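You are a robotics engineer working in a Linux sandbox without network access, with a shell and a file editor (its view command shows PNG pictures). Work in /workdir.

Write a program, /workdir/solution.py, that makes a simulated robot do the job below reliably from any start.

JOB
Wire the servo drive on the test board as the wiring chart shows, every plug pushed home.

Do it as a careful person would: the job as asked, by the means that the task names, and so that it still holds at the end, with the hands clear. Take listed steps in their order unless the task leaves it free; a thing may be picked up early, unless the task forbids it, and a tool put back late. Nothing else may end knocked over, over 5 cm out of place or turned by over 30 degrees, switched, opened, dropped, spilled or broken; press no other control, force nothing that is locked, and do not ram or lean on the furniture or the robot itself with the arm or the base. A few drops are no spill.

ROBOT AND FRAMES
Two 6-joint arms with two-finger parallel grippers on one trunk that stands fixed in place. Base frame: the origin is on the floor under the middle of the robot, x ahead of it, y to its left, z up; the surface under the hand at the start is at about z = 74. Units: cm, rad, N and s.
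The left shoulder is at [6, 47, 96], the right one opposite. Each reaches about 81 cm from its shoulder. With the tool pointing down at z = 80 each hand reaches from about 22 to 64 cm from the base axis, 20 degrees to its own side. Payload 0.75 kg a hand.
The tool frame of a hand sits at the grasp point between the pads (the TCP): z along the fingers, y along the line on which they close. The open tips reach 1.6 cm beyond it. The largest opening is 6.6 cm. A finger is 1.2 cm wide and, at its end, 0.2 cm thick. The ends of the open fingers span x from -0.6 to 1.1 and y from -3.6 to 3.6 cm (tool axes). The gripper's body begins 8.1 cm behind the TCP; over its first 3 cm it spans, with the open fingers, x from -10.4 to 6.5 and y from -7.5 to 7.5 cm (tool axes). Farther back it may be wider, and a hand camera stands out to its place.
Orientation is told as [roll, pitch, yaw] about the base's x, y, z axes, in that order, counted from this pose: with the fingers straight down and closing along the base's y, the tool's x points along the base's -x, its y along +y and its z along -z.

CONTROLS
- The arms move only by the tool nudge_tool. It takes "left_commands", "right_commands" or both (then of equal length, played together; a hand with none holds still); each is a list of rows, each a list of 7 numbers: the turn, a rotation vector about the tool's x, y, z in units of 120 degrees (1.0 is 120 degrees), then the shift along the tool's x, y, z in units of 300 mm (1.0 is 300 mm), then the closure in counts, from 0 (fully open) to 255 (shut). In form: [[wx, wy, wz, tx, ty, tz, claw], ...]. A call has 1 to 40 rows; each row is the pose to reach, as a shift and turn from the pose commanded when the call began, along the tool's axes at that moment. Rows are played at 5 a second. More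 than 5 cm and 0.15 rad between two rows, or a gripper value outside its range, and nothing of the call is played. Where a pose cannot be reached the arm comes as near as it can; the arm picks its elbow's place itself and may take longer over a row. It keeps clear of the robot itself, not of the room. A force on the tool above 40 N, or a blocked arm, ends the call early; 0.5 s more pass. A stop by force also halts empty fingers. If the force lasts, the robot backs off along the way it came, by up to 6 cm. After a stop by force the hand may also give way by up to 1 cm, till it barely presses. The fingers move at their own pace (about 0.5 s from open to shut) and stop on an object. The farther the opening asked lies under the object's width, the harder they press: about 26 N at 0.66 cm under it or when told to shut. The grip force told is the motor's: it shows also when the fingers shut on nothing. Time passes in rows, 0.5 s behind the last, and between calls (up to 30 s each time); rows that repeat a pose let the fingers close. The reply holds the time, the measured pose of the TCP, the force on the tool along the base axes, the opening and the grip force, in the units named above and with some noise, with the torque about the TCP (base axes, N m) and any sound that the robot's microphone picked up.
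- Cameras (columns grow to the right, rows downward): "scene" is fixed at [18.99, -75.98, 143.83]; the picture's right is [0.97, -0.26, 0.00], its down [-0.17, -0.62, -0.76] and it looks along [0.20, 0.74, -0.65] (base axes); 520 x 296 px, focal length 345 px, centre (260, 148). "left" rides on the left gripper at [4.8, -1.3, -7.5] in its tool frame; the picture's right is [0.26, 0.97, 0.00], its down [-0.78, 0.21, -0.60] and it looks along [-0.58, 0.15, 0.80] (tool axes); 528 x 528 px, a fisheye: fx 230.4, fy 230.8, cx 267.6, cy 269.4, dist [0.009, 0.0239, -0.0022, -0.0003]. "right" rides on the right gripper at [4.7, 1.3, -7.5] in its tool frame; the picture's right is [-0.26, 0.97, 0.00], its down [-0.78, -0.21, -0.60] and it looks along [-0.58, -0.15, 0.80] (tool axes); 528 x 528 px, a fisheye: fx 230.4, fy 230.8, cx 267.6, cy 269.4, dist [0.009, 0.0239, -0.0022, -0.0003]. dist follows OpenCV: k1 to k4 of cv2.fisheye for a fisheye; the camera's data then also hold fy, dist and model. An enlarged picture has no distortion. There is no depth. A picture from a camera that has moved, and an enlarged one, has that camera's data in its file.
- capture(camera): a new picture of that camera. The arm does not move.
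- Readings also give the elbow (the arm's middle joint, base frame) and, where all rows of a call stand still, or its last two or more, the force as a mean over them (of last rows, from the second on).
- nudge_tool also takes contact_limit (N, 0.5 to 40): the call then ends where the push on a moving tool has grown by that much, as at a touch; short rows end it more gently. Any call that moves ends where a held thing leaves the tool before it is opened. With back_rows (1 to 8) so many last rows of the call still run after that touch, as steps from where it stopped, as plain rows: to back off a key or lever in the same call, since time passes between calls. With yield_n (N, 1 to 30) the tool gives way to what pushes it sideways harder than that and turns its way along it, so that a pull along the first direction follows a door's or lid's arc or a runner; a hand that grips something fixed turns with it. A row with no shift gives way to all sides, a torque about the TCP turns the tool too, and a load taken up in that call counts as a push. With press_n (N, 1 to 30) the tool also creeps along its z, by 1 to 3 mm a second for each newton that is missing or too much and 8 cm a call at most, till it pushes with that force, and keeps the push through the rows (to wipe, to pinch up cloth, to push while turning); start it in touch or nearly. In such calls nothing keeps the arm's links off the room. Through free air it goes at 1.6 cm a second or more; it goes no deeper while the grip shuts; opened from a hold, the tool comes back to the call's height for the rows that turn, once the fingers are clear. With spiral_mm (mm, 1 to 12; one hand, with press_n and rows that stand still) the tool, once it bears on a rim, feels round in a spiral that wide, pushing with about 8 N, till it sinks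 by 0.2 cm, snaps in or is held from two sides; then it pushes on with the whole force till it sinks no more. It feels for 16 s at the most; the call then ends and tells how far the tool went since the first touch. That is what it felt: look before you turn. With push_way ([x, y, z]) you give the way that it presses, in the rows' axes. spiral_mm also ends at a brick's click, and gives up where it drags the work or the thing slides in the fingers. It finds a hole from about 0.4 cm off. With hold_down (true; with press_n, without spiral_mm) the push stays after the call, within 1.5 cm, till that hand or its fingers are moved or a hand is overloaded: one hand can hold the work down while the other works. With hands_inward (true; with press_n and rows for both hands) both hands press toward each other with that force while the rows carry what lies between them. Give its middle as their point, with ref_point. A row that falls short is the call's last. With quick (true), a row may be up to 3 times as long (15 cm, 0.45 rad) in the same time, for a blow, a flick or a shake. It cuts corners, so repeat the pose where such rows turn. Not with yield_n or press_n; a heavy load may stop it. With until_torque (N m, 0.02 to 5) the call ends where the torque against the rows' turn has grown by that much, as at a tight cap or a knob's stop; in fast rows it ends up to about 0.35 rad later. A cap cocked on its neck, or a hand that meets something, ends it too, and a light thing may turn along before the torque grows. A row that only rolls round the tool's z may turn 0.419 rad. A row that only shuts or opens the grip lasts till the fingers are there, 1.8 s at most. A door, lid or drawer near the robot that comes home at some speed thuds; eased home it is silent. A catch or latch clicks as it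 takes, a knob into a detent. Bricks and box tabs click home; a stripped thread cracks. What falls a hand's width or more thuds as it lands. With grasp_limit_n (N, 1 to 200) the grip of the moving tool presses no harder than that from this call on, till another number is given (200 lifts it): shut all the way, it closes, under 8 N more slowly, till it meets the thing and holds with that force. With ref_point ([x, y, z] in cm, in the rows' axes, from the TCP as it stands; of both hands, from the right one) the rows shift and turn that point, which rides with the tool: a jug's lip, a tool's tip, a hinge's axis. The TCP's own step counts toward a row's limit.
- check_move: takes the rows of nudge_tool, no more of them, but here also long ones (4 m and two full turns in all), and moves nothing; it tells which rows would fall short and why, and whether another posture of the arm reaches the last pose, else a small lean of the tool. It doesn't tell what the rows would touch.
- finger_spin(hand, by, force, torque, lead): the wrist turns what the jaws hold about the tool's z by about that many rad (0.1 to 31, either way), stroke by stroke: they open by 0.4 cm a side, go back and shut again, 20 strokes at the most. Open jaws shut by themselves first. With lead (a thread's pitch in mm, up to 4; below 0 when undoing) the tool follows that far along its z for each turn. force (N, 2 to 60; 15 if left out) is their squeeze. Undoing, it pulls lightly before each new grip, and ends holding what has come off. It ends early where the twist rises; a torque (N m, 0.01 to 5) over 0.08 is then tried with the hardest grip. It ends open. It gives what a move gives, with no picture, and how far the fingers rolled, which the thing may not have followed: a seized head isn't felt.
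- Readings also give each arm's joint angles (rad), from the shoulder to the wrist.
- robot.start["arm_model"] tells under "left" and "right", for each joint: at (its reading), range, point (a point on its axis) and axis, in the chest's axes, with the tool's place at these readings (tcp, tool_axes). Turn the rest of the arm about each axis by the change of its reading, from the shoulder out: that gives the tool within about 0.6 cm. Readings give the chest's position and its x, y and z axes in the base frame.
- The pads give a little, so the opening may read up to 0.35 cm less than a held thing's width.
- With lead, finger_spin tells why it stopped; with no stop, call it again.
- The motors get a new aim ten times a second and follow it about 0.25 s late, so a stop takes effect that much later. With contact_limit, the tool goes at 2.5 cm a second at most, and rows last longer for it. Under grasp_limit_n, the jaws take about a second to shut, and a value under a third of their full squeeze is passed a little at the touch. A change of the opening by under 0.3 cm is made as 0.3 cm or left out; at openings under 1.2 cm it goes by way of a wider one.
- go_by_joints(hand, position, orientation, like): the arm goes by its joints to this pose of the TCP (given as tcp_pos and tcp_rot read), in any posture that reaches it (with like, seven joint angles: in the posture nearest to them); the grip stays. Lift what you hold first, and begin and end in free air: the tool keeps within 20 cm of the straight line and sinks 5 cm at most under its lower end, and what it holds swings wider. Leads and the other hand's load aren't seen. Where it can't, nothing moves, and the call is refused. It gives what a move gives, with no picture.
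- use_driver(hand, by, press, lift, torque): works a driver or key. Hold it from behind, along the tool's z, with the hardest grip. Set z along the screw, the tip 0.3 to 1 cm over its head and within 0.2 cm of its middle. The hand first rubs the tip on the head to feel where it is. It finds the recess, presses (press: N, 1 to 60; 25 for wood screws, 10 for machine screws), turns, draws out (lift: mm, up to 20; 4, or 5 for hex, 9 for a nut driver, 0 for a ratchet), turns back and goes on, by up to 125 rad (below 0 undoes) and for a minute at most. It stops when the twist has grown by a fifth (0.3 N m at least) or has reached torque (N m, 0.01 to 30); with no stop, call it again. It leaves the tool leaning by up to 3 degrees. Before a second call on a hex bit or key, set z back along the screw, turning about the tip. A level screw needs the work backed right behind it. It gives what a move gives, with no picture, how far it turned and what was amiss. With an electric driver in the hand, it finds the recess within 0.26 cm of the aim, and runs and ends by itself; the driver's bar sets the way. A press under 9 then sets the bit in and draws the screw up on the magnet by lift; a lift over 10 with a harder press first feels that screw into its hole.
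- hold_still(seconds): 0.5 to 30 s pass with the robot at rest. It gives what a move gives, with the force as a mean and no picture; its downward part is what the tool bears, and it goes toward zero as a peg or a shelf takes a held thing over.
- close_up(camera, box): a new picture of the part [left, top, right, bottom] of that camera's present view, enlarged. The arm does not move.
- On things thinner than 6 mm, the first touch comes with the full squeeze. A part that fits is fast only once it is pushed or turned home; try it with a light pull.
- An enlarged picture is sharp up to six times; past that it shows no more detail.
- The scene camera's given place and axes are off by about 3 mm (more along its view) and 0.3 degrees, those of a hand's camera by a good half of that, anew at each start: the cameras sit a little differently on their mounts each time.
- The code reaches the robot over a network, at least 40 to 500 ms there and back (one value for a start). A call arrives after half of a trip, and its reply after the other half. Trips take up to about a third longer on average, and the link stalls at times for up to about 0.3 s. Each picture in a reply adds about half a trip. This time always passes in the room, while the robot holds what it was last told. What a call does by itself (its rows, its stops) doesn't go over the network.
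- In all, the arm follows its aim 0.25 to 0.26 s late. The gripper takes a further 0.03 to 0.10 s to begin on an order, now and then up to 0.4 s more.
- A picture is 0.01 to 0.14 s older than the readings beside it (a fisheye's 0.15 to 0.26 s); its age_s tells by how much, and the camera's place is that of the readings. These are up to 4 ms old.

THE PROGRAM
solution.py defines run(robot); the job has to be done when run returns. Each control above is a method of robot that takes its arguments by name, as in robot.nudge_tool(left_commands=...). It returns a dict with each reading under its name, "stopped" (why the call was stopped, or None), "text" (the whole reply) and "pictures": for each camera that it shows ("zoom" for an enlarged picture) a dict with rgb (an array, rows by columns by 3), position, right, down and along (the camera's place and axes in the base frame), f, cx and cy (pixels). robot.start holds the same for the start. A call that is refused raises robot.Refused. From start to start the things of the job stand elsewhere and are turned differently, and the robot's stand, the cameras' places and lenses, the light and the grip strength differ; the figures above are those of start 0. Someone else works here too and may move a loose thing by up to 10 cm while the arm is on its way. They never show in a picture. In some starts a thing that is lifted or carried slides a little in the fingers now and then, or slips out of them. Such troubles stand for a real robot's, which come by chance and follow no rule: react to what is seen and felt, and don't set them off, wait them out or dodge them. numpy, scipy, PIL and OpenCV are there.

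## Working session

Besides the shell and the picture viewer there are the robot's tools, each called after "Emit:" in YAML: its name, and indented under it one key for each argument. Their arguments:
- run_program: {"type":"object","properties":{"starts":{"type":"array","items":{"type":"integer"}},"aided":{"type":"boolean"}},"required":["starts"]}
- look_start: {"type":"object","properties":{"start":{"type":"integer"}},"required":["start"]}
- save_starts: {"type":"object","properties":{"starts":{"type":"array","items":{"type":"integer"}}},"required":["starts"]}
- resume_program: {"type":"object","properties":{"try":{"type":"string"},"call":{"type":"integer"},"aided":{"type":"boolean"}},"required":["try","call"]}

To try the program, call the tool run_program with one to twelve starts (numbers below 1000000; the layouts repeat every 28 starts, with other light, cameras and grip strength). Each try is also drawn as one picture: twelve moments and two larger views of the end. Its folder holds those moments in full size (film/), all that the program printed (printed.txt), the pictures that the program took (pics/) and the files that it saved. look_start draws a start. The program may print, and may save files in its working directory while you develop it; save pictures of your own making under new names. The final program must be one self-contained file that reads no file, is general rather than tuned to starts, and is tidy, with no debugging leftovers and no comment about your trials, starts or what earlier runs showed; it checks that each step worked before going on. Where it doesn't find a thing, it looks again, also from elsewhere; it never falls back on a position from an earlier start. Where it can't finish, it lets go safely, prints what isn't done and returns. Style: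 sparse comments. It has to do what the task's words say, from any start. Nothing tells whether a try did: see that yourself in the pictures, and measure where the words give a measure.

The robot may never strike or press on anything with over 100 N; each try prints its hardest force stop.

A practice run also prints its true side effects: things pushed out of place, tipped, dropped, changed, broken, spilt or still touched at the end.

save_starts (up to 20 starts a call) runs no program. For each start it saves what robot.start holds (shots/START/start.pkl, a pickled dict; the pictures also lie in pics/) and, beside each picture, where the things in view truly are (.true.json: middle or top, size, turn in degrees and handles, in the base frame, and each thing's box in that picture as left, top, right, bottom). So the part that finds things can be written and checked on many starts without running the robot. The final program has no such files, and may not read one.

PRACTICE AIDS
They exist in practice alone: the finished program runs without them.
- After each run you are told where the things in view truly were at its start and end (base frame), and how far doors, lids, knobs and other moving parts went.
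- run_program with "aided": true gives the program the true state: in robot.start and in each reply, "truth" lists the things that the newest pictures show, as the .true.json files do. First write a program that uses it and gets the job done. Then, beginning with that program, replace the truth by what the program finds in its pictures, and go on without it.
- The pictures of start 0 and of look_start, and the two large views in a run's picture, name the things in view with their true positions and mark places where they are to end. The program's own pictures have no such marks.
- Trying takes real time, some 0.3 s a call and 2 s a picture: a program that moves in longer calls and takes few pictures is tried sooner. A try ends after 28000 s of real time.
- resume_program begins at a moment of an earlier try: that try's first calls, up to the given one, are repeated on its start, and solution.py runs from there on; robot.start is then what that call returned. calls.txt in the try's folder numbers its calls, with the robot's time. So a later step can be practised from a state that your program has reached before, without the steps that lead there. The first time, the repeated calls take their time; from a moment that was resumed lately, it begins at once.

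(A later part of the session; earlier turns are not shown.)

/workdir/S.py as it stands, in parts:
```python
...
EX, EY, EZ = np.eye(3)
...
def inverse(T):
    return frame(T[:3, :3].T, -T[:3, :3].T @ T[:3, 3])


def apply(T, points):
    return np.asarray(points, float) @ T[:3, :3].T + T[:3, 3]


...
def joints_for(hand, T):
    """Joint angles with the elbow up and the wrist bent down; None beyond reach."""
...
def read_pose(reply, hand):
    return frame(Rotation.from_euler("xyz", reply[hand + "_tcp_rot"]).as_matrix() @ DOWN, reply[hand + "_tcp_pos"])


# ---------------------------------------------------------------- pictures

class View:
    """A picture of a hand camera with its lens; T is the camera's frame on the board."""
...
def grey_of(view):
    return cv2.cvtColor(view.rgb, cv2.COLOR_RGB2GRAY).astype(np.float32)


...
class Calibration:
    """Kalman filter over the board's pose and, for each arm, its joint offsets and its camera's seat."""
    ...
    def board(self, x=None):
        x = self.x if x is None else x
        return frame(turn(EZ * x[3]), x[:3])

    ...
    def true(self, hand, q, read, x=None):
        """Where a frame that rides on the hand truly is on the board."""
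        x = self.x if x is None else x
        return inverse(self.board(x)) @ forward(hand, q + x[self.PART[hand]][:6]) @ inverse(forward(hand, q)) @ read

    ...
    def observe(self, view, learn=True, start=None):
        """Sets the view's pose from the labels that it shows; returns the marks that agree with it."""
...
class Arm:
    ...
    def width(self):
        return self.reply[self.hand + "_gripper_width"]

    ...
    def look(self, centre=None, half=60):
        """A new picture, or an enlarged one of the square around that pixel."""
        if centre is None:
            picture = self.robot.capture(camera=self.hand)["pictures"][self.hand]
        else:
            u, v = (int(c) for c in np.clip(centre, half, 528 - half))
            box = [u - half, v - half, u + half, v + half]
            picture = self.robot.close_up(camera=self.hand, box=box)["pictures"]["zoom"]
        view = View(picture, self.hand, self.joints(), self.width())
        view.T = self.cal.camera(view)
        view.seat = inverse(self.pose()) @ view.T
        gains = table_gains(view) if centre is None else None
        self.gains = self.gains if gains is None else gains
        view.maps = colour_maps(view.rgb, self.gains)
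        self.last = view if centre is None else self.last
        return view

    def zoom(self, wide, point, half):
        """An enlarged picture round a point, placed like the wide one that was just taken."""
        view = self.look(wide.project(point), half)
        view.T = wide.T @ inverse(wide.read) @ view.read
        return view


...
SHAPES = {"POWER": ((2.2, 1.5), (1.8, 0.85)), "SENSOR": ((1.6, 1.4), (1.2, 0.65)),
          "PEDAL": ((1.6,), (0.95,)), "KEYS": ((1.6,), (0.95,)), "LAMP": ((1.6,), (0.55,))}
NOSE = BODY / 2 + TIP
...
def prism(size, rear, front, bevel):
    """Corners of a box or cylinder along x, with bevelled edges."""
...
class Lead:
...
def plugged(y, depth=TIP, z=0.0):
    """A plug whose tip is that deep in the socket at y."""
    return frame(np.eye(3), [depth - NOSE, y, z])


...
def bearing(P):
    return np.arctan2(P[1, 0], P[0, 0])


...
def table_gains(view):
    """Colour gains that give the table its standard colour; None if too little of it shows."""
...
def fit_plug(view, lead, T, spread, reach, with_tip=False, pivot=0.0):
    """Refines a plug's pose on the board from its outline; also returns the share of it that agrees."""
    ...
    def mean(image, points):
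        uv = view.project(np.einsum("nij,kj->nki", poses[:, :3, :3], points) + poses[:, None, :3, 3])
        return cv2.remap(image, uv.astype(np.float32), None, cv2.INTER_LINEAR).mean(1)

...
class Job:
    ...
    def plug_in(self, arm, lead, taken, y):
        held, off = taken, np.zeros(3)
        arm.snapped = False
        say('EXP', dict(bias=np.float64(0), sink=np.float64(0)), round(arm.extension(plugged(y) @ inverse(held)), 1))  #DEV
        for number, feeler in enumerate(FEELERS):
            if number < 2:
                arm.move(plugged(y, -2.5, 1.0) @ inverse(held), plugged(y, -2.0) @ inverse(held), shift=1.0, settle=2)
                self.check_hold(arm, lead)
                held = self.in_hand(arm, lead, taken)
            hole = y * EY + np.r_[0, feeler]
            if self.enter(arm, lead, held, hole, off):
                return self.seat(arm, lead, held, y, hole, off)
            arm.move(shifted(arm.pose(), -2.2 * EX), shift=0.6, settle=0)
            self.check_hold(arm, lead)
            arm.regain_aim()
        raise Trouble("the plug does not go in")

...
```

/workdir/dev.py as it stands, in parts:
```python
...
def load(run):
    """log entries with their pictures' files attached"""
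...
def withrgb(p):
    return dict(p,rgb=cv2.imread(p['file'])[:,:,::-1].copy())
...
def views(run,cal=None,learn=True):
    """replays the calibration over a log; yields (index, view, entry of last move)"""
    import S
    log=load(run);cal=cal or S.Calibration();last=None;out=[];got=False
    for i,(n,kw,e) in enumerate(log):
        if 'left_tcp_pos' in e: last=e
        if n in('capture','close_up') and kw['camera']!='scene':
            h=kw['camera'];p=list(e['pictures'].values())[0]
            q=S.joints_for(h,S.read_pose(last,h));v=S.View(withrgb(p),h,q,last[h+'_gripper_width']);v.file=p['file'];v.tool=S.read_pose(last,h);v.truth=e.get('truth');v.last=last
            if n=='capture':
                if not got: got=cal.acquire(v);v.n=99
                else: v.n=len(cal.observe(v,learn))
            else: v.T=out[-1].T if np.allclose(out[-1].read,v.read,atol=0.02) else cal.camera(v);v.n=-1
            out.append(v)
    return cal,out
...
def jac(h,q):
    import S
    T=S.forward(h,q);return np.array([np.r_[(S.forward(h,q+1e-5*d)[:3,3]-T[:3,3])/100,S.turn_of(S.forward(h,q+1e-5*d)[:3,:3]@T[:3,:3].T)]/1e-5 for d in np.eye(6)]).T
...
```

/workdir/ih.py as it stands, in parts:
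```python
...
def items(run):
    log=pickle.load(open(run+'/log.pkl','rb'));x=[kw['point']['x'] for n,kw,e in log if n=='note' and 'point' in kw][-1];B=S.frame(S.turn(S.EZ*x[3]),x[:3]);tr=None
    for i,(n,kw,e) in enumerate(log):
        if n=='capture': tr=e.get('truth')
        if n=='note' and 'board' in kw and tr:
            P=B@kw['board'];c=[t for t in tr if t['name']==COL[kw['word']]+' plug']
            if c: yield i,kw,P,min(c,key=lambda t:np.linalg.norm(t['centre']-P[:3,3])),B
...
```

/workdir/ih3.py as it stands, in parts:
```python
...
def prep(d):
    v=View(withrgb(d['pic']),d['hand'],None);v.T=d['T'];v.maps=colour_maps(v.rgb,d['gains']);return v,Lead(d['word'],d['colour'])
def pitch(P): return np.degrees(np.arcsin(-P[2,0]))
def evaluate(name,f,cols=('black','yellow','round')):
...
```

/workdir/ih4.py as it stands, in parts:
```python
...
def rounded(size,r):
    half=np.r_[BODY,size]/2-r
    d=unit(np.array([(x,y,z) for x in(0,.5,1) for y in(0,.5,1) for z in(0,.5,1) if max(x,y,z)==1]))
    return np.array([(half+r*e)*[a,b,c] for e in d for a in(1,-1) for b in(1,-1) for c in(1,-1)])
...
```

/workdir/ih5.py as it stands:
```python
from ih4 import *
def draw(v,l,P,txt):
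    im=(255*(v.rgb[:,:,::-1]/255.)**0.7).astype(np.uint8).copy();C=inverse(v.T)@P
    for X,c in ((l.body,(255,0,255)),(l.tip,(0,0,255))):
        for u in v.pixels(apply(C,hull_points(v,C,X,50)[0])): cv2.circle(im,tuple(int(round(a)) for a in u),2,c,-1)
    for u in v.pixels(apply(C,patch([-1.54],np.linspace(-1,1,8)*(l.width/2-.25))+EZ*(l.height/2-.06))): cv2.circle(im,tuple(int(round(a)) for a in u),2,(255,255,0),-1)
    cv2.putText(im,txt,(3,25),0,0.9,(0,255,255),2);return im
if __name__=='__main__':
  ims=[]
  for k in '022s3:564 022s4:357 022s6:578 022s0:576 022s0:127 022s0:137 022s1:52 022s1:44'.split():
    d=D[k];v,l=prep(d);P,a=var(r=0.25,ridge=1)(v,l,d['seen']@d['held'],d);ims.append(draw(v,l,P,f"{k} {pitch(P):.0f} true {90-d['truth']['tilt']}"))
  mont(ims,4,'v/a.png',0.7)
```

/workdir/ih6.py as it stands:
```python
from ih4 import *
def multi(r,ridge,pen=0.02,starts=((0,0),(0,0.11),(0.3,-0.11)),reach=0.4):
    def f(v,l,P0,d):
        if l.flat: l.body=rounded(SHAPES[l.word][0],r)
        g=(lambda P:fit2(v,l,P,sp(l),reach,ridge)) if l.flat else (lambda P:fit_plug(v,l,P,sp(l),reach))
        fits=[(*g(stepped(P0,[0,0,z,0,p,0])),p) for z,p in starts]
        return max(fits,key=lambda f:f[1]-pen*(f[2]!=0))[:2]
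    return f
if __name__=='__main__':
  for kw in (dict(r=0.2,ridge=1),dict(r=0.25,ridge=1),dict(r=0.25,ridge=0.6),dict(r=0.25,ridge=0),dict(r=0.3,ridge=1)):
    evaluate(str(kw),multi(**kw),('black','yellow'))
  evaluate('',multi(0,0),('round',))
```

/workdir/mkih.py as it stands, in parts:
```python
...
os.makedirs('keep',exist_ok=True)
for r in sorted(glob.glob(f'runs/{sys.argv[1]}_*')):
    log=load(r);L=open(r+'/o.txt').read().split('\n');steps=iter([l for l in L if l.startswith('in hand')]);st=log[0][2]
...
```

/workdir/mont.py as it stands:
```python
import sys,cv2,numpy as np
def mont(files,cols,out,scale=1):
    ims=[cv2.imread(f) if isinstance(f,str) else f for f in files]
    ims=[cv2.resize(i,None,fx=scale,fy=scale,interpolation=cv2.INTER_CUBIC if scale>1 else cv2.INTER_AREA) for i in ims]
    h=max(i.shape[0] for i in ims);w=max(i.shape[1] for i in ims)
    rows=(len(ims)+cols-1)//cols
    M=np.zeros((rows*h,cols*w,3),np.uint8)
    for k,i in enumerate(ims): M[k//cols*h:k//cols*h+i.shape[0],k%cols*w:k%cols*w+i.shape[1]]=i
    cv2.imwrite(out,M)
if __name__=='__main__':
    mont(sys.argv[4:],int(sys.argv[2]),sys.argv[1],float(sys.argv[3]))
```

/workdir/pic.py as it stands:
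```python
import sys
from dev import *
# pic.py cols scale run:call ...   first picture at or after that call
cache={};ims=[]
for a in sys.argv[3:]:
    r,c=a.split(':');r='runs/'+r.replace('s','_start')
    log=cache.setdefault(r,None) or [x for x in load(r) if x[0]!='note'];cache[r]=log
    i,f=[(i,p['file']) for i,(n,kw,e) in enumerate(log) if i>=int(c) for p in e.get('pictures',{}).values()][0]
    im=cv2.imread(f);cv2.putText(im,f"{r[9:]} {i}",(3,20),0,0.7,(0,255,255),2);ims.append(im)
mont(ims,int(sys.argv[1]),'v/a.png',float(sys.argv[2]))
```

```bash
cd /workdir && cat > mkex.py <<'E'
from dev import *
import S,sys,os
from S import *
out=pickle.load(open('exset.pkl','rb')) if os.path.exists('exset.pkl') else {}
for r in sorted(glob.glob(f'runs/{sys.argv[1]}_*')):
    log=load(r);cal=Calibration();last=None;call=-1;gains={}
    for i,(n,kw,e) in enumerate(log):
        call+=n!='note'
        if 'left_tcp_pos' in e: last=e
        if n=='note' and 'point' in kw: cal.x,cal.P=kw['point']['x'].copy(),kw['point']['P'].copy();cols={w:c for w,c,_ in kw['point']['leads']}
        if n=='capture': cap=(kw['camera'],list(e['pictures'].values())[0],last)
        if n=='close_up': zoom=list(e['pictures'].values())[0];tr=e.get('truth')
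        if n=='note' and 'socket' in kw and zoom['file'] and tr:
            h,p,l=cap;q=joints_for(h,read_pose(l,h));w=View(withrgb(p),h,q,l[h+'_gripper_width']);marks=cal.observe(w);w.seat=inverse(cal.true(h,q,read_pose(l,h)))@w.T
            g=table_gains(w);gains[h]=gains.get(h) if g is None else g
            v=View(withrgb(zoom),h,q);y=kw['socket'];B=inverse(cal.board())
            t=[t for t in tr if t['name']==cols[kw['word']]+' plug'];t=min(t,key=lambda t:np.linalg.norm(apply(B,t['centre'])-y*EY))
            key=r[5:8]+'s'+r.split('start')[1]+f':{call}';f='keep/'+key.replace(':','_')+'.png';cv2.imwrite(f,cv2.imread(zoom['file']))
            out[key]=dict(pic=dict(zoom,file=f),hand=h,T=w.T@inverse(w.read)@v.read,y=y,word=kw['word'],colour=cols[kw['word']],gains=gains[h],truth=t,marks=marks)
pickle.dump(out,open('exset.pkl','wb'));print(len(out))
E
python3 mkex.py 022
cat > ex3.py <<'E'
from ih5 import *
E=pickle.load(open('exset.pkl','rb'))
def ev(name,f,cols=('black','yellow','round'),show=False):
    for c in cols:
        R=[];none=[]
        for k,d in E.items():
            if (d['colour'] if d['word'] in('POWER','SENSOR') else 'round')!=c: continue
            v,l=prep(d)
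            if l.flat: l.body=rounded(SHAPES[l.word][0],0.25)
            P,a=f(v,l,d['y']);t=d['truth']
            if t['centre'][2]<77: none.append(round(a,2));continue
            R.append([(t['centre'][0]-45.8+2.5)%5-2.5,apply(P,NOSE*EX)[0]-1,90-t['tilt'],pitch(P),a,t['yaw']+90,np.degrees(bearing(P))])
        R=np.array(R);seat=R[:,0]>-0.15
        print(f"{name} {c} n{len(R)} seated d {np.percentile(R[seat,1],[0,10,50,100])} proud {np.round(R[~seat,:2],1).tolist()} pitch err {(R[:,3]-R[:,2]).mean():.1f}±{(R[:,3]-R[:,2]).std():.1f} ag {R[:,4].mean():.2f} min {R[:,4].min():.2f} none {none}")
def one(dark=0,ridge=0,starts=(0.8,),reach=0.5):
    def f(v,l,y):
        if dark: v.maps['black']=-dark*np.log(cv2.GaussianBlur(grey_of(v),(0,0),1.5)+15)
        return max((fit_plug(v,l,plugged(y,d),[0.4,0.03,0.03,0,0.05,0.04],reach,pivot=NOSE) for d in starts),key=lambda f:f[1])
    return f
if __name__=='__main__':
    ev('plain',one(),('yellow','round'))
    for kw in (dict(dark=2),dict(dark=3,starts=(0.5,1.0),reach=0.3),dict(dark=2,starts=(0.5,1.0),reach=0.3)): ev(str(kw),one(**kw),('black',))
E
python3 ex3.py | sed 's/np.float64//g'
```

```text
140
plain yellow n17 seated d [-0.327 -0.26   0.054  0.141] proud [[-0.2, -0.1]] pitch err 1.0±2.3 ag 0.69 min 0.49 none []
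plain round n59 seated d [-0.054  0.022  0.116  0.254] proud [[-0.2, -0.0], [-0.3, -0.2], [-0.3, -0.1], [-0.3, -0.1], [-0.3, -0.2], [-0.3, -0.1], [-0.2, -0.0], [-0.2, -0.1], [-0.2, -0.1], [-0.2, -0.1], [-0.2, -0.1]] pitch err -1.4±1.1 ag 0.85 min 0.61 none []
{'dark': 2} black n61 seated d [-0.217 -0.021  0.168  0.34 ] proud [[-0.5, -0.3], [-0.4, -0.2], [-0.2, 0.0], [-0.2, 0.1], [-0.3, -0.1], [-0.5, -0.3], [-0.4, -0.2], [-0.4, -0.2], [-0.5, -0.3], [-0.2, -0.1]] pitch err -2.9±1.0 ag 0.55 min 0.28 none [np.float32(0.21), np.float32(0.17), np.float32(0.19)]
{'dark': 3, 'starts': (0.5, 1.0), 'reach': 0.3} black n61 seated d [-0.025  0.093  0.18   0.325] proud [[-0.5, -0.3], [-0.4, -0.1], [-0.2, 0.0], [-0.2, 0.1], [-0.3, -0.1], [-0.5, -0.3], [-0.4, -0.2], [-0.4, -0.2], [-0.5, -0.3], [-0.2, -0.1]] pitch err -3.0±1.1 ag 0.67 min 0.48 none [np.float32(0.25), np.float32(0.17), np.float32(0.19)]
{'dark': 2, 'starts': (0.5, 1.0), 'reach': 0.3} black n61 seated d [-0.036  0.098  0.176  0.267] proud [[-0.5, -0.3], [-0.4, -0.1], [-0.2, 0.0], [-0.2, 0.1], [-0.3, -0.1], [-0.5, -0.3], [-0.4, -0.2], [-0.4, -0.2], [-0.5, -0.3], [-0.2, -0.1]] pitch err -2.9±1.0 ag 0.57 min 0.39 none [np.float32(0.23), np.float32(0.17), np.float32(0.19)]
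```

```bash
cd /workdir && cat > ex4.py <<'E'
from ex3 import *
from ih6 import multi
def shape(f,r=None,b=None):
    def g(v,l,*a):
        l.body=rounded(SHAPES[l.word][0],r) if l.flat else prism((1.6,),-1.6,1.6,b)
        return f(v,l,*a)
    return g
o=one(dark=3,starts=(0.5,1.0),reach=0.3)
for r in (0.3,0.35): ev(str(r),shape(o,r),('black',));evaluate(str(r),multi(r,0),('black',))
for r in (0.2,0.25): ev(str(r),shape(o,r),('yellow',))
for b in (0.1,0.14): ev(str(b),shape(o,b=b),('round',));evaluate(str(b),shape(multi(0,0),b=b),('round',))
E
python3 ex4.py | sed 's/np.float..//g'
```

```text
0.3 black n61 seated d [0.011 0.058 0.127 0.21 ] proud [[-0.5, -0.3], [-0.4, -0.2], [-0.2, -0.0], [-0.2, -0.0], [-0.3, -0.1], [-0.5, -0.2], [-0.4, -0.2], [-0.4, -0.2], [-0.5, -0.3], [-0.2, -0.1]] pitch err -2.5±0.8 ag 0.68 min 0.45 none [(0.25), (0.16), (0.19)]
0.3 black n32 pitch prior 0.3±3.4 fit [0.66  0.422] res 2.84 | lat 0.016±0.023 ag 0.50 min 0.41 | z 0.03±0.19 (prior -0.11±0.25) x 0.07±0.23 (prior 0.15±0.17) [('022s3:564', (-13.7)), ('022s6:568', (3.7))]
0.35 black n61 seated d [-0.063 -0.001  0.091  0.163] proud [[-0.5, -0.3], [-0.4, -0.2], [-0.2, -0.1], [-0.2, -0.0], [-0.3, -0.1], [-0.5, -0.2], [-0.4, -0.2], [-0.4, -0.2], [-0.5, -0.3], [-0.2, -0.0]] pitch err -2.1±1.0 ag 0.62 min 0.43 none [(0.19), (0.22), (0.21)]
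0.35 black n32 pitch prior 0.3±3.4 fit [0.771 0.711] res 1.88 | lat 0.009±0.025 ag 0.50 min 0.38 | z 0.10±0.10 (prior -0.11±0.25) x -0.03±0.16 (prior 0.15±0.17) [('022s0:44', (6.4)), ('022s3:564', (-3.3))]
0.2 yellow n17 seated d [-0.206 -0.176  0.056  0.172] proud [[-0.2, -0.1]] pitch err 0.6±2.1 ag 0.79 min 0.62 none []
0.25 yellow n17 seated d [-0.366 -0.341  0.056  0.203] proud [[-0.2, -0.1]] pitch err 1.6±2.8 ag 0.72 min 0.56 none []
0.1 round n59 seated d [-0.105  0.047  0.144  0.302] proud [[-0.2, -0.0], [-0.3, -0.2], [-0.3, -0.1], [-0.3, -0.1], [-0.3, -0.2], [-0.3, -0.2], [-0.2, 0.0], [-0.2, -0.1], [-0.2, -0.1], [-0.2, -0.1], [-0.2, -0.2]] pitch err -1.3±1.6 ag 0.81 min 0.55 none []
0.1 round n50 pitch prior 0.0±1.6 fit [0.757 1.301] res 1.04 | lat 0.003±0.013 ag 0.78 min 0.59 | z 0.07±0.05 (prior -0.01±0.09) x 0.01±0.06 (prior 0.17±0.15) [('022s4:167', (-3.4)), ('022s1:207', (2.3))]
0.14 round n59 seated d [-0.161 -0.036  0.105  0.234] proud [[-0.2, -0.1], [-0.3, -0.1], [-0.3, -0.2], [-0.3, -0.1], [-0.3, -0.1], [-0.3, -0.0], [-0.2, -0.0], [-0.2, -0.2], [-0.2, 0.1], [-0.2, -0.1], [-0.2, 0.0]] pitch err -1.0±1.5 ag 0.73 min 0.47 none []
0.14 round n50 pitch prior 0.0±1.6 fit [0.576 1.547] res 1.20 | lat 0.008±0.011 ag 0.77 min 0.61 | z 0.14±0.07 (prior -0.01±0.09) x -0.04±0.06 (prior 0.17±0.15) [('022s4:167', (-4.5)), ('022s1:207', (3.3))]
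```

```bash
cd /workdir && cat > t6.py <<'E'
from dev import *
import S,sys
for r,a,b in (('022_start5',433,440),('022_start5',452,459),('022_start1',248,255),('022_start1',384,392),('022_start7',448,454),('022_start7',468,476),('022_start0',440,447)):
    log=[x for x in pickle.load(open(f'runs/{r}/log.pkl','rb')) if x[0]!='note'];print(r)
    for i in range(a,b):
        n,kw,e=log[i];h='left' if 'left_commands' in kw else 'right'
        q=S.joints_for(h,S.read_pose(e,h));print('  ',i,h[0],np.array(e[h+'_ft_force']),np.round(jac(h,q).T@np.r_[e[h+'_ft_force'],e[h+'_moment']],1),e[h+'_tcp_pos'])
E
python3 t6.py
```

```text
022_start5
   433 r [-23.3  -6.8   0.3] [ 8.4  2.6  4.8  2.4  1.1 -0.2] [49.88, -0.29, 79.67]
   434 r [-16.7  -1.8   2.4] [7.2 0.2 2.1 1.8 0.3 0. ] [49.93, -0.26, 79.67]
   435 r [-26.3 -11.5   1.6] [ 7.6  2.7  5.9  2.6  2.2 -0.1] [49.96, -0.27, 79.66]
   436 r [-25.   -3.4   2.7] [10.3  1.1  3.7  2.7  0.9  0. ] [49.96, -0.27, 79.65]
   437 r [-25.4  -0.6   0.9] [11.5  2.   3.9  2.9  0.7 -0. ] [49.96, -0.27, 79.64]
   438 r [-31.2  -4.4   0.8] [12.8  2.9  5.4  3.5  1.2 -0. ] [50.06, -0.25, 79.63]
   439 r [-34.4  -6.8   0.6] [13.3  3.6  6.4  3.8  1.6 -0. ] [50.07, -0.25, 79.63]
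022_start5
   452 r [-10.7 -14.2   3. ] [-1.   0.7  3.6  0.3  2.8 -0. ] [49.44, -0.39, 79.88]
   453 r [-16.1   4.8   4. ] [ 9.6 -1.6  0.2  1.7 -0.3 -0.1] [49.46, -0.42, 79.83]
   454 r [-28.  -11.9   1.6] [ 8.2  3.   6.4  2.8  3.2 -0.2] [49.47, -0.41, 79.85]
   455 r [-32.5 -12.4   2. ] [10.1  3.3  7.   3.3  3.4 -0.2] [49.47, -0.41, 79.84]
   456 r [-30.8  -6.2   1.9] [11.9  2.5  5.5  3.7  2.2 -0. ] [49.47, -0.41, 79.84]
   457 r [-31.1  -4.5   0.7] [12.6  3.2  5.8  3.8  2.3 -0. ] [49.47, -0.41, 79.83]
   458 r [-33.4  -3.5   0.4] [13.9  3.7  6.2  4.3  2.4  0. ] [49.47, -0.41, 79.83]
022_start1
   248 r [-15.9  -2.5  -0.7] [ 6.5  2.4  3.3  1.9  0.6 -0.1] [49.65, -0.13, 79.82]
   249 r [-17.3  -5.3  -0.1] [ 5.9  2.4  3.9  1.9  1.2 -0.1] [49.7, -0.13, 79.82]
   250 r [-21.7  -5.8   0.6] [ 8.   2.2  4.2  2.4  0.9 -0.1] [49.86, -0.13, 79.85]
   251 r [-24.   -4.4   0.7] [ 9.7  2.2  4.1  2.7  0.6 -0.1] [49.97, -0.07, 79.85]
   252 r [-25.1   0.   -0.9] [11.9  2.8  4.   3.1  0.1  0. ] [49.96, -0.06, 79.85]
   253 r [-22.5   5.7  -1.6] [13.3  2.2  2.5  3.  -1.3 -0. ] [49.99, -0.04, 79.86]
   254 r [-25.8   6.9  -1.1] [15.1  2.3  2.8  3.4 -1.1  0. ] [49.99, -0.03, 79.86]
022_start1
   384 l [-15.7  -2.9   1.2] [ 6.6  1.3  3.3  1.8  0.7 -0.1] [49.64, 12.88, 79.41]
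   385 l [-22.4  -0.2   1.6] [ 7.8  2.1  5.4  2.2  1.6 -0.2] [49.68, 12.86, 79.41]
   386 l [-21.2  -7.3   1.2] [10.5  1.5  3.6  2.2  0.4 -0.3] [49.75, 12.88, 79.41]
   387 l [-26.6  -2.8   1.1] [10.4  2.4  5.8  2.8  1.2 -0.1] [49.75, 12.88, 79.41]
   388 l [-24.5  -9.9   1.3] [12.7  1.7  3.9  2.9  0.2 -0.2] [49.8, 12.87, 79.41]
   389 l [-26.  -10.9   1. ] [13.5  2.   4.2  3.2  0.3 -0.1] [49.8, 12.86, 79.41]
   390 l [-27.9 -10.8  -0.2] [14.1  2.9  5.1  3.3  0.4 -0.1] [49.83, 12.85, 79.43]
   391 l [-30.2 -12.7   0.1] [15.8  2.8  5.2  3.7  0.2 -0.2] [49.84, 12.84, 79.43]
022_start7
   448 r [-9.9 -7.   2.6] [ 2.4  0.2  1.9  0.8  1.6 -0.1] [44.14, 3.87, 79.76]
   449 r [-23.1 -12.9   2.2] [ 7.   2.2  4.9  2.4  3.1 -0.2] [44.48, 3.8, 79.75]
   450 r [-26.7 -13.7   1.9] [ 8.4  2.9  5.8  3.   3.5 -0.1] [44.53, 3.8, 79.75]
   451 r [-30.3 -15.2   2.2] [ 9.8  3.   6.2  3.4  3.8 -0.1] [44.55, 3.81, 79.77]
   452 r [-32.9 -14.3   0. ] [11.5  4.4  7.   4.   3.7 -0.2] [44.56, 3.8, 79.78]
   453 r [-31.  -7.   2.] [13.   2.4  4.9  4.1  2.7 -0. ] [44.57, 3.8, 79.78]
022_start7
   468 l [-8.  10.6  5.6] [-0.6 -1.1  2.5  0.4  2.   0. ] [44.72, 3.64, 79.27]
   469 l [ 1.4 -7.9  6.7] [ 2.1 -5.  -4.4 -0.9 -1.1  0.1] [44.71, 3.73, 79.22]
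   470 l [-14.4  -8.6   6.6] [ 9.4 -3.6 -1.9  0.7 -1.6 -0. ] [44.75, 3.75, 79.19]
   471 l [-21.   -8.5   7.7] [12.3 -3.6 -1.1  1.3 -1.7 -0.1] [44.76, 3.76, 79.17]
   472 l [-22.4  -8.9   6.3] [12.9 -2.7 -0.4  1.9 -1.8  0.1] [44.74, 3.75, 79.15]
   473 l [-22.8  -8.6   4.6] [13.1 -1.7  0.2  1.8 -1.8 -0.1] [44.75, 3.76, 79.15]
   474 l [-28.5  -7.1   5.8] [14.8 -1.6  1.3  2.3 -1.4  0. ] [44.75, 3.76, 79.15]
   475 l [-28.7  -7.6   4.4] [15.5 -1.2  1.3  2.6 -2.2  0. ] [44.75, 3.76, 79.15]
022_start0
   440 l [-28.    0.9   6.3] [ 7.   0.5  6.5  1.6 -0.4 -0. ] [50.89, 20.36, 79.27]
   441 l [-30.3   0.9   3.2] [ 7.9  2.4  8.1  1.9 -1.  -0.1] [50.89, 20.35, 79.27]
   442 l [-29.6  -2.5   2.4] [ 9.1  2.4  7.3  2.  -1.7 -0. ] [50.89, 20.35, 79.26]
   443 l [-34.5   0.3   0.6] [ 9.5  4.1  9.8  2.2 -1.6 -0.2] [50.89, 20.35, 79.26]
   444 l [-36.1  -0.9  -0.2] [10.2  4.8 10.4  2.5 -1.5 -0.1] [50.89, 20.34, 79.26]
   445 l [-37.3  -1.3  -1. ] [10.8  5.3 10.8  2.7 -2.  -0.1] [50.9, 20.33, 79.26]
   446 l [-38.1  -2.1  -2.1] [11.4  5.9 11.2  2.9 -2.4 -0. ] [50.9, 20.32, 79.26]
```

```bash
cd /workdir && cat > t7.py <<'E'
import re,glob,sys,pickle,numpy as np
np.set_printoptions(precision=2,suppress=True,linewidth=200)
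from collections import defaultdict
num=lambda l:[float(x) for x in re.findall(r'-?\d+\.?\d*',l)]
D=defaultdict(list)
for r in sorted(glob.glob(f'runs/{sys.argv[1]}_*')):
    log=[x for x in pickle.load(open(r+'/log.pkl','rb')) if x[0]!='note']
    L=open(r+'/o.txt').read().split('\n')
    for i,l in enumerate(L):
        if l.startswith('== call'): call=int(l.split()[2])
        if l.startswith('PLAN'): h=l.split()[3];y=float(l.split()[2]);f0=None
        if l.startswith('EXP'): ext=num(l)[-1]
        if l.startswith('  E4'):
            f=num(l)[4:7];k=next(k for k in range(call,len(log)) if log[k][0]=='nudge_tool' and len(log[k][1].get(h+'_commands',[]))==2 and np.abs(np.array(log[k][2][h+'_ft_force'])-f).max()<1.0 and len(log[k-1][1].get(h+'_commands',[]))==3)
            f0=np.array(log[k-2][2][h+'_ft_force']);first=None
        if l.startswith('  F') and f0 is not None and 'stopped' not in l and 'T[' in l:
            v=num(l);first=first or v
            D[h,'ext>53' if ext>53 else 'ext>48' if ext>48 else 'near',v[0]].append(np.r_[f0-v[6:9],v[1]-first[1]-(v[9]-first[9]),v[4],v[4]-first[4],v[5],np.linalg.norm(v[6:9])])
for k in sorted(D):
    if len(D[k])>2: print(k,len(D[k]),np.mean(D[k],0),np.std(D[k],0)[:3])
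E
python3 t7.py 022
```

```text
Traceback (most recent call last):
  File "/workdir/t7.py", line 14, in <module>
    f=num(l)[4:7];k=next(k for k in range(call,len(log)) if log[k][0]=='nudge_tool' and len(log[k][1].get(h+'_commands',[]))==2 and np.abs(np.array(log[k][2][h+'_ft_force'])-f).max()<1.0 and len(log[k-1][1].get(h+'_commands',[]))==3)
                    ~~~~^^^^^^^^^^^^^^^^^^^^^^^^^^^^^^^^^^^^^^^^^^^^^^^^^^^^^^^^^^^^^^^^^^^^^^^^^^^^^^^^^^^^^^^^^^^^^^^^^^^^^^^^^^^^^^^^^^^^^^^^^^^^^^^^^^^^^^^^^^^^^^^^^^^^^^^^^^^^^^^^^^^^^^^^^^^^^^^^^^^^^^^^^^^^^^^^^^^^^^^^^^^^^^^^^
StopIteration
```

```bash
cd /workdir && sed -i "s/and len(log\[k-1\]\[1\].get(h+'_commands',\[\]))==3)/and len(log[k-1][1].get(h+'_commands',[]))>2)/; s/\.max()<1.0 /.max()<1.5 /; s/if l.startswith('  E4'):/if l.startswith('  E4') and 'stopped' not in l:/; s/k=next(k for k in range(call,len(log)) if \(.*\))$/k=next((k for k in range(call,len(log)) if \1),None)/; s/f0=np.array(log\[k-2\]\[2\]\[h+'_ft_force'\])/f0=k and np.array(log[k-2][2][h+'_ft_force'])/" t7.py && python3 t7.py 022
```

```text
('left', 'ext>48', 12.0) 11 [12.35  4.34  0.67  0.    0.01  0.   -0.01 21.11] [3.56 3.68 1.1 ]
('left', 'ext>48', 15.0) 11 [15.81  4.34  1.22  0.02  0.01 -0.   -0.01 24.26] [2.68 2.29 1.18]
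('left', 'ext>48', 18.0) 9 [18.6   6.73  1.5   0.    0.01  0.   -0.02 27.07] [3.65 4.35 1.16]
('left', 'ext>48', 21.0) 5 [19.9   7.68  2.26  0.01 -0.03 -0.    0.   28.77] [3.08 2.53 2.22]
('left', 'ext>48', 24.0) 4 [23.2   8.52  2.53 -0.02 -0.03 -0.    0.01 32.21] [4.03 5.72 1.61]
('left', 'ext>53', 12.0) 5 [ 9.28  8.8   1.96  0.    0.01  0.    0.03 18.61] [2.06 2.63 0.84]
('left', 'ext>53', 15.0) 5 [13.88  7.6   1.76 -0.01  0.01 -0.    0.07 23.56] [2.61 4.11 1.29]
('left', 'ext>53', 18.0) 4 [19.4   5.77  0.85  0.06  0.01 -0.02  0.04 29.5 ] [2.69 3.49 1.74]
('left', 'ext>53', 21.0) 3 [19.97  5.47  1.33  0.06  0.02 -0.03  0.01 29.77] [1.58 0.87 1.52]
('left', 'near', 12.0) 29 [11.82  2.62  0.67  0.    0.05  0.   -0.02 20.37] [3.26 2.47 2.33]
('left', 'near', 15.0) 27 [15.19  3.07  0.62  0.02  0.06  0.01 -0.03 23.73] [3.62 2.19 2.87]
('left', 'near', 18.0) 22 [18.25  2.99  2.06  0.02  0.06  0.01 -0.04 26.54] [3.74 2.14 1.88]
('left', 'near', 21.0) 14 [22.01  3.35  2.15  0.05  0.06  0.   -0.03 30.44] [3.16 3.43 3.02]
('left', 'near', 24.0) 8 [26.07  3.04  3.2   0.12  0.07  0.   -0.02 34.05] [3.36 2.92 3.13]
('left', 'near', 27.0) 4 [23.77  3.98  4.85  0.27  0.07  0.01  0.04 31.63] [2.49 4.29 2.6 ]
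('right', 'ext>48', 12.0) 15 [10.21 -6.48  1.33  0.    0.    0.    0.02 19.07] [3.36 3.21 1.29]
('right', 'ext>48', 15.0) 14 [15.23 -5.94  1.59  0.   -0.02 -0.01  0.02 23.98] [2.59 2.64 1.69]
('right', 'ext>48', 18.0) 13 [16.65 -6.65  2.32  0.01 -0.02 -0.01  0.03 25.48] [3.21 1.86 2.12]
('right', 'ext>48', 21.0) 8 [21.9  -6.22  1.64  0.04 -0.   -0.01  0.04 30.89] [2.11 2.24 1.73]
('right', 'ext>53', 12.0) 6 [11.47 -5.55  1.42  0.   -0.01  0.    0.03 22.47] [3.12 3.56 1.29]
('right', 'ext>53', 15.0) 6 [16.97 -3.38  0.75 -0.02 -0.02 -0.01  0.03 28.3 ] [2.1 2.  1.3]
('right', 'ext>53', 18.0) 6 [17.97 -6.22  1.08 -0.01 -0.01  0.01  0.03 28.43] [3.01 3.4  1.13]
('right', 'ext>53', 21.0) 5 [18.92 -9.32  2.44 -0.02  0.    0.01  0.01 28.84] [3.45 4.9  1.53]
('right', 'ext>53', 24.0) 4 [ 20.6  -10.22   2.15  -0.01   0.02   0.02   0.03  30.76] [4.89 5.63 2.57]
('right', 'near', 12.0) 25 [11.12 -2.4   0.84  0.   -0.01  0.    0.01 19.34] [2.17 1.98 1.68]
('right', 'near', 15.0) 25 [15.72 -1.96  0.44  0.03 -0.01  0.    0.01 23.93] [2.88 1.94 1.62]
('right', 'near', 18.0) 20 [18.26 -2.62  1.34  0.04 -0.02 -0.01  0.02 26.23] [2.46 2.37 2.8 ]
('right', 'near', 21.0) 10 [21.74 -3.12  0.84  0.07 -0.01 -0.01  0.04 29.76] [3.22 2.89 2.76]
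('right', 'near', 24.0) 3 [22.17 -6.33  2.03  0.04 -0.    0.02  0.04 31.76] [4.34 4.93 1.17]
```

```bash
cd /workdir && sed -n '/^== call 210 /,/^== call 226 /p' runs/022_start7/o.txt | cut -c1-230; sed -n '/^== call 27 /,/^== call 47 /p' runs/022_start5/o.txt | cut -c1-200;  python3 pic.py 3 0.8 022s7:211 022s7:218 022s5:35 022s6:303 022s1:160 022s2:386; grep -h -B6 "^grip" runs/022_start*/o.txt | python3 -c "
import sys,re
rows=[];cur=[]
for l in sys.stdin:
    v=[float(x) for x in re.findall(r'-?\d+\.?\d*',l)]
    if l.startswith('  along') and 'True' in l: cur.append(v)
    if l.startswith('grip'):
        if cur:
            b=min(cur,key=lambda v:v[1]+v[2]+.3*v[3]+.02*abs(v[0]+.5))
            if b[3]>0.05: print(b,v[0])
        cur=[]
"
```

```text
== call 210 t=410 cpu=38 home 4
  [('red', 2, np.int64(0)), ('green', 2, np.int64(0)), ('blue', 2, np.int64(0))] [-3.47  4.51] False
   effort -19.12 inf 0.0
PLAN blue -19.12 left [TOW direct [-13.78   4.34] -0.31 [-6.22 -7.34] end [-3.47  4.51]
grip 0.0 None 0.40000000000000036 0.9794641
== call 226 t=443 cpu=41 home 4
== call 27 t=56 cpu=14 home 0
  [('black', 2, np.int64(0)), ('yellow', 2, np.int64(0)), ('red', 2, np.int64(0)), ('green', 2, np.int64(0)), ('blue', 2, np.int64(0))] [-3.63 22.73] False
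   effort 25.87 0.85 0.0
PLAN black 25.87 left [0.4, -0.25, 0, -0.55, 0.9, 0.0] direct
close [ 0.07  0.05 -0.06 -0.   -0.   -0.01] [np.float32(0.96), np.float32(0.42)]
  along -0.55 [0. 0. 0.] True
  along -0.1 [0. 0. 0.] True
  along -1.0 [0. 0. 0.] True
  along 0.35 [0. 0. 0.] True
down [-0.05  0.05 -0.18 -0.    0.   -0.  ] dz 0.17 [-2.61  1.29  8.4 ] None
grip 2.33 None
TROUBLE the fingers did not close on the plug alone 
== call 47 t=92 cpu=18 home 0
[0.35, 0.0, 0.02, 0.24] 1.48
[0.35, 0.0, 0.0, 0.15] 1.48
[0.35, 0.17, 0.09, 0.2] 0.2
[-0.55, 0.0, 0.0, 0.33] 1.49
[-1.0, 0.0, 0.0, 0.35] 1.54
[0.35, 0.0, 0.0, 0.09] 2.11
[-1.0, 0.0, 0.0, 0.06] 1.48
[0.35, 0.0, 0.01, 0.1] 1.48
[-1.0, 0.0, 0.0, 0.41] 1.52
[0.35, 0.0, 0.0, 0.22] 1.48
[0.35, 0.0, 0.0, 0.06] 2.08
[0.35, 0.0, 0.0, 0.2] 1.49
[-0.55, 0.0, 0.0, 0.51] 2.27
[-1.0, 0.0, 0.15, 0.5] 0.27
[0.35, 0.0, 0.0, 0.22] 1.51
```

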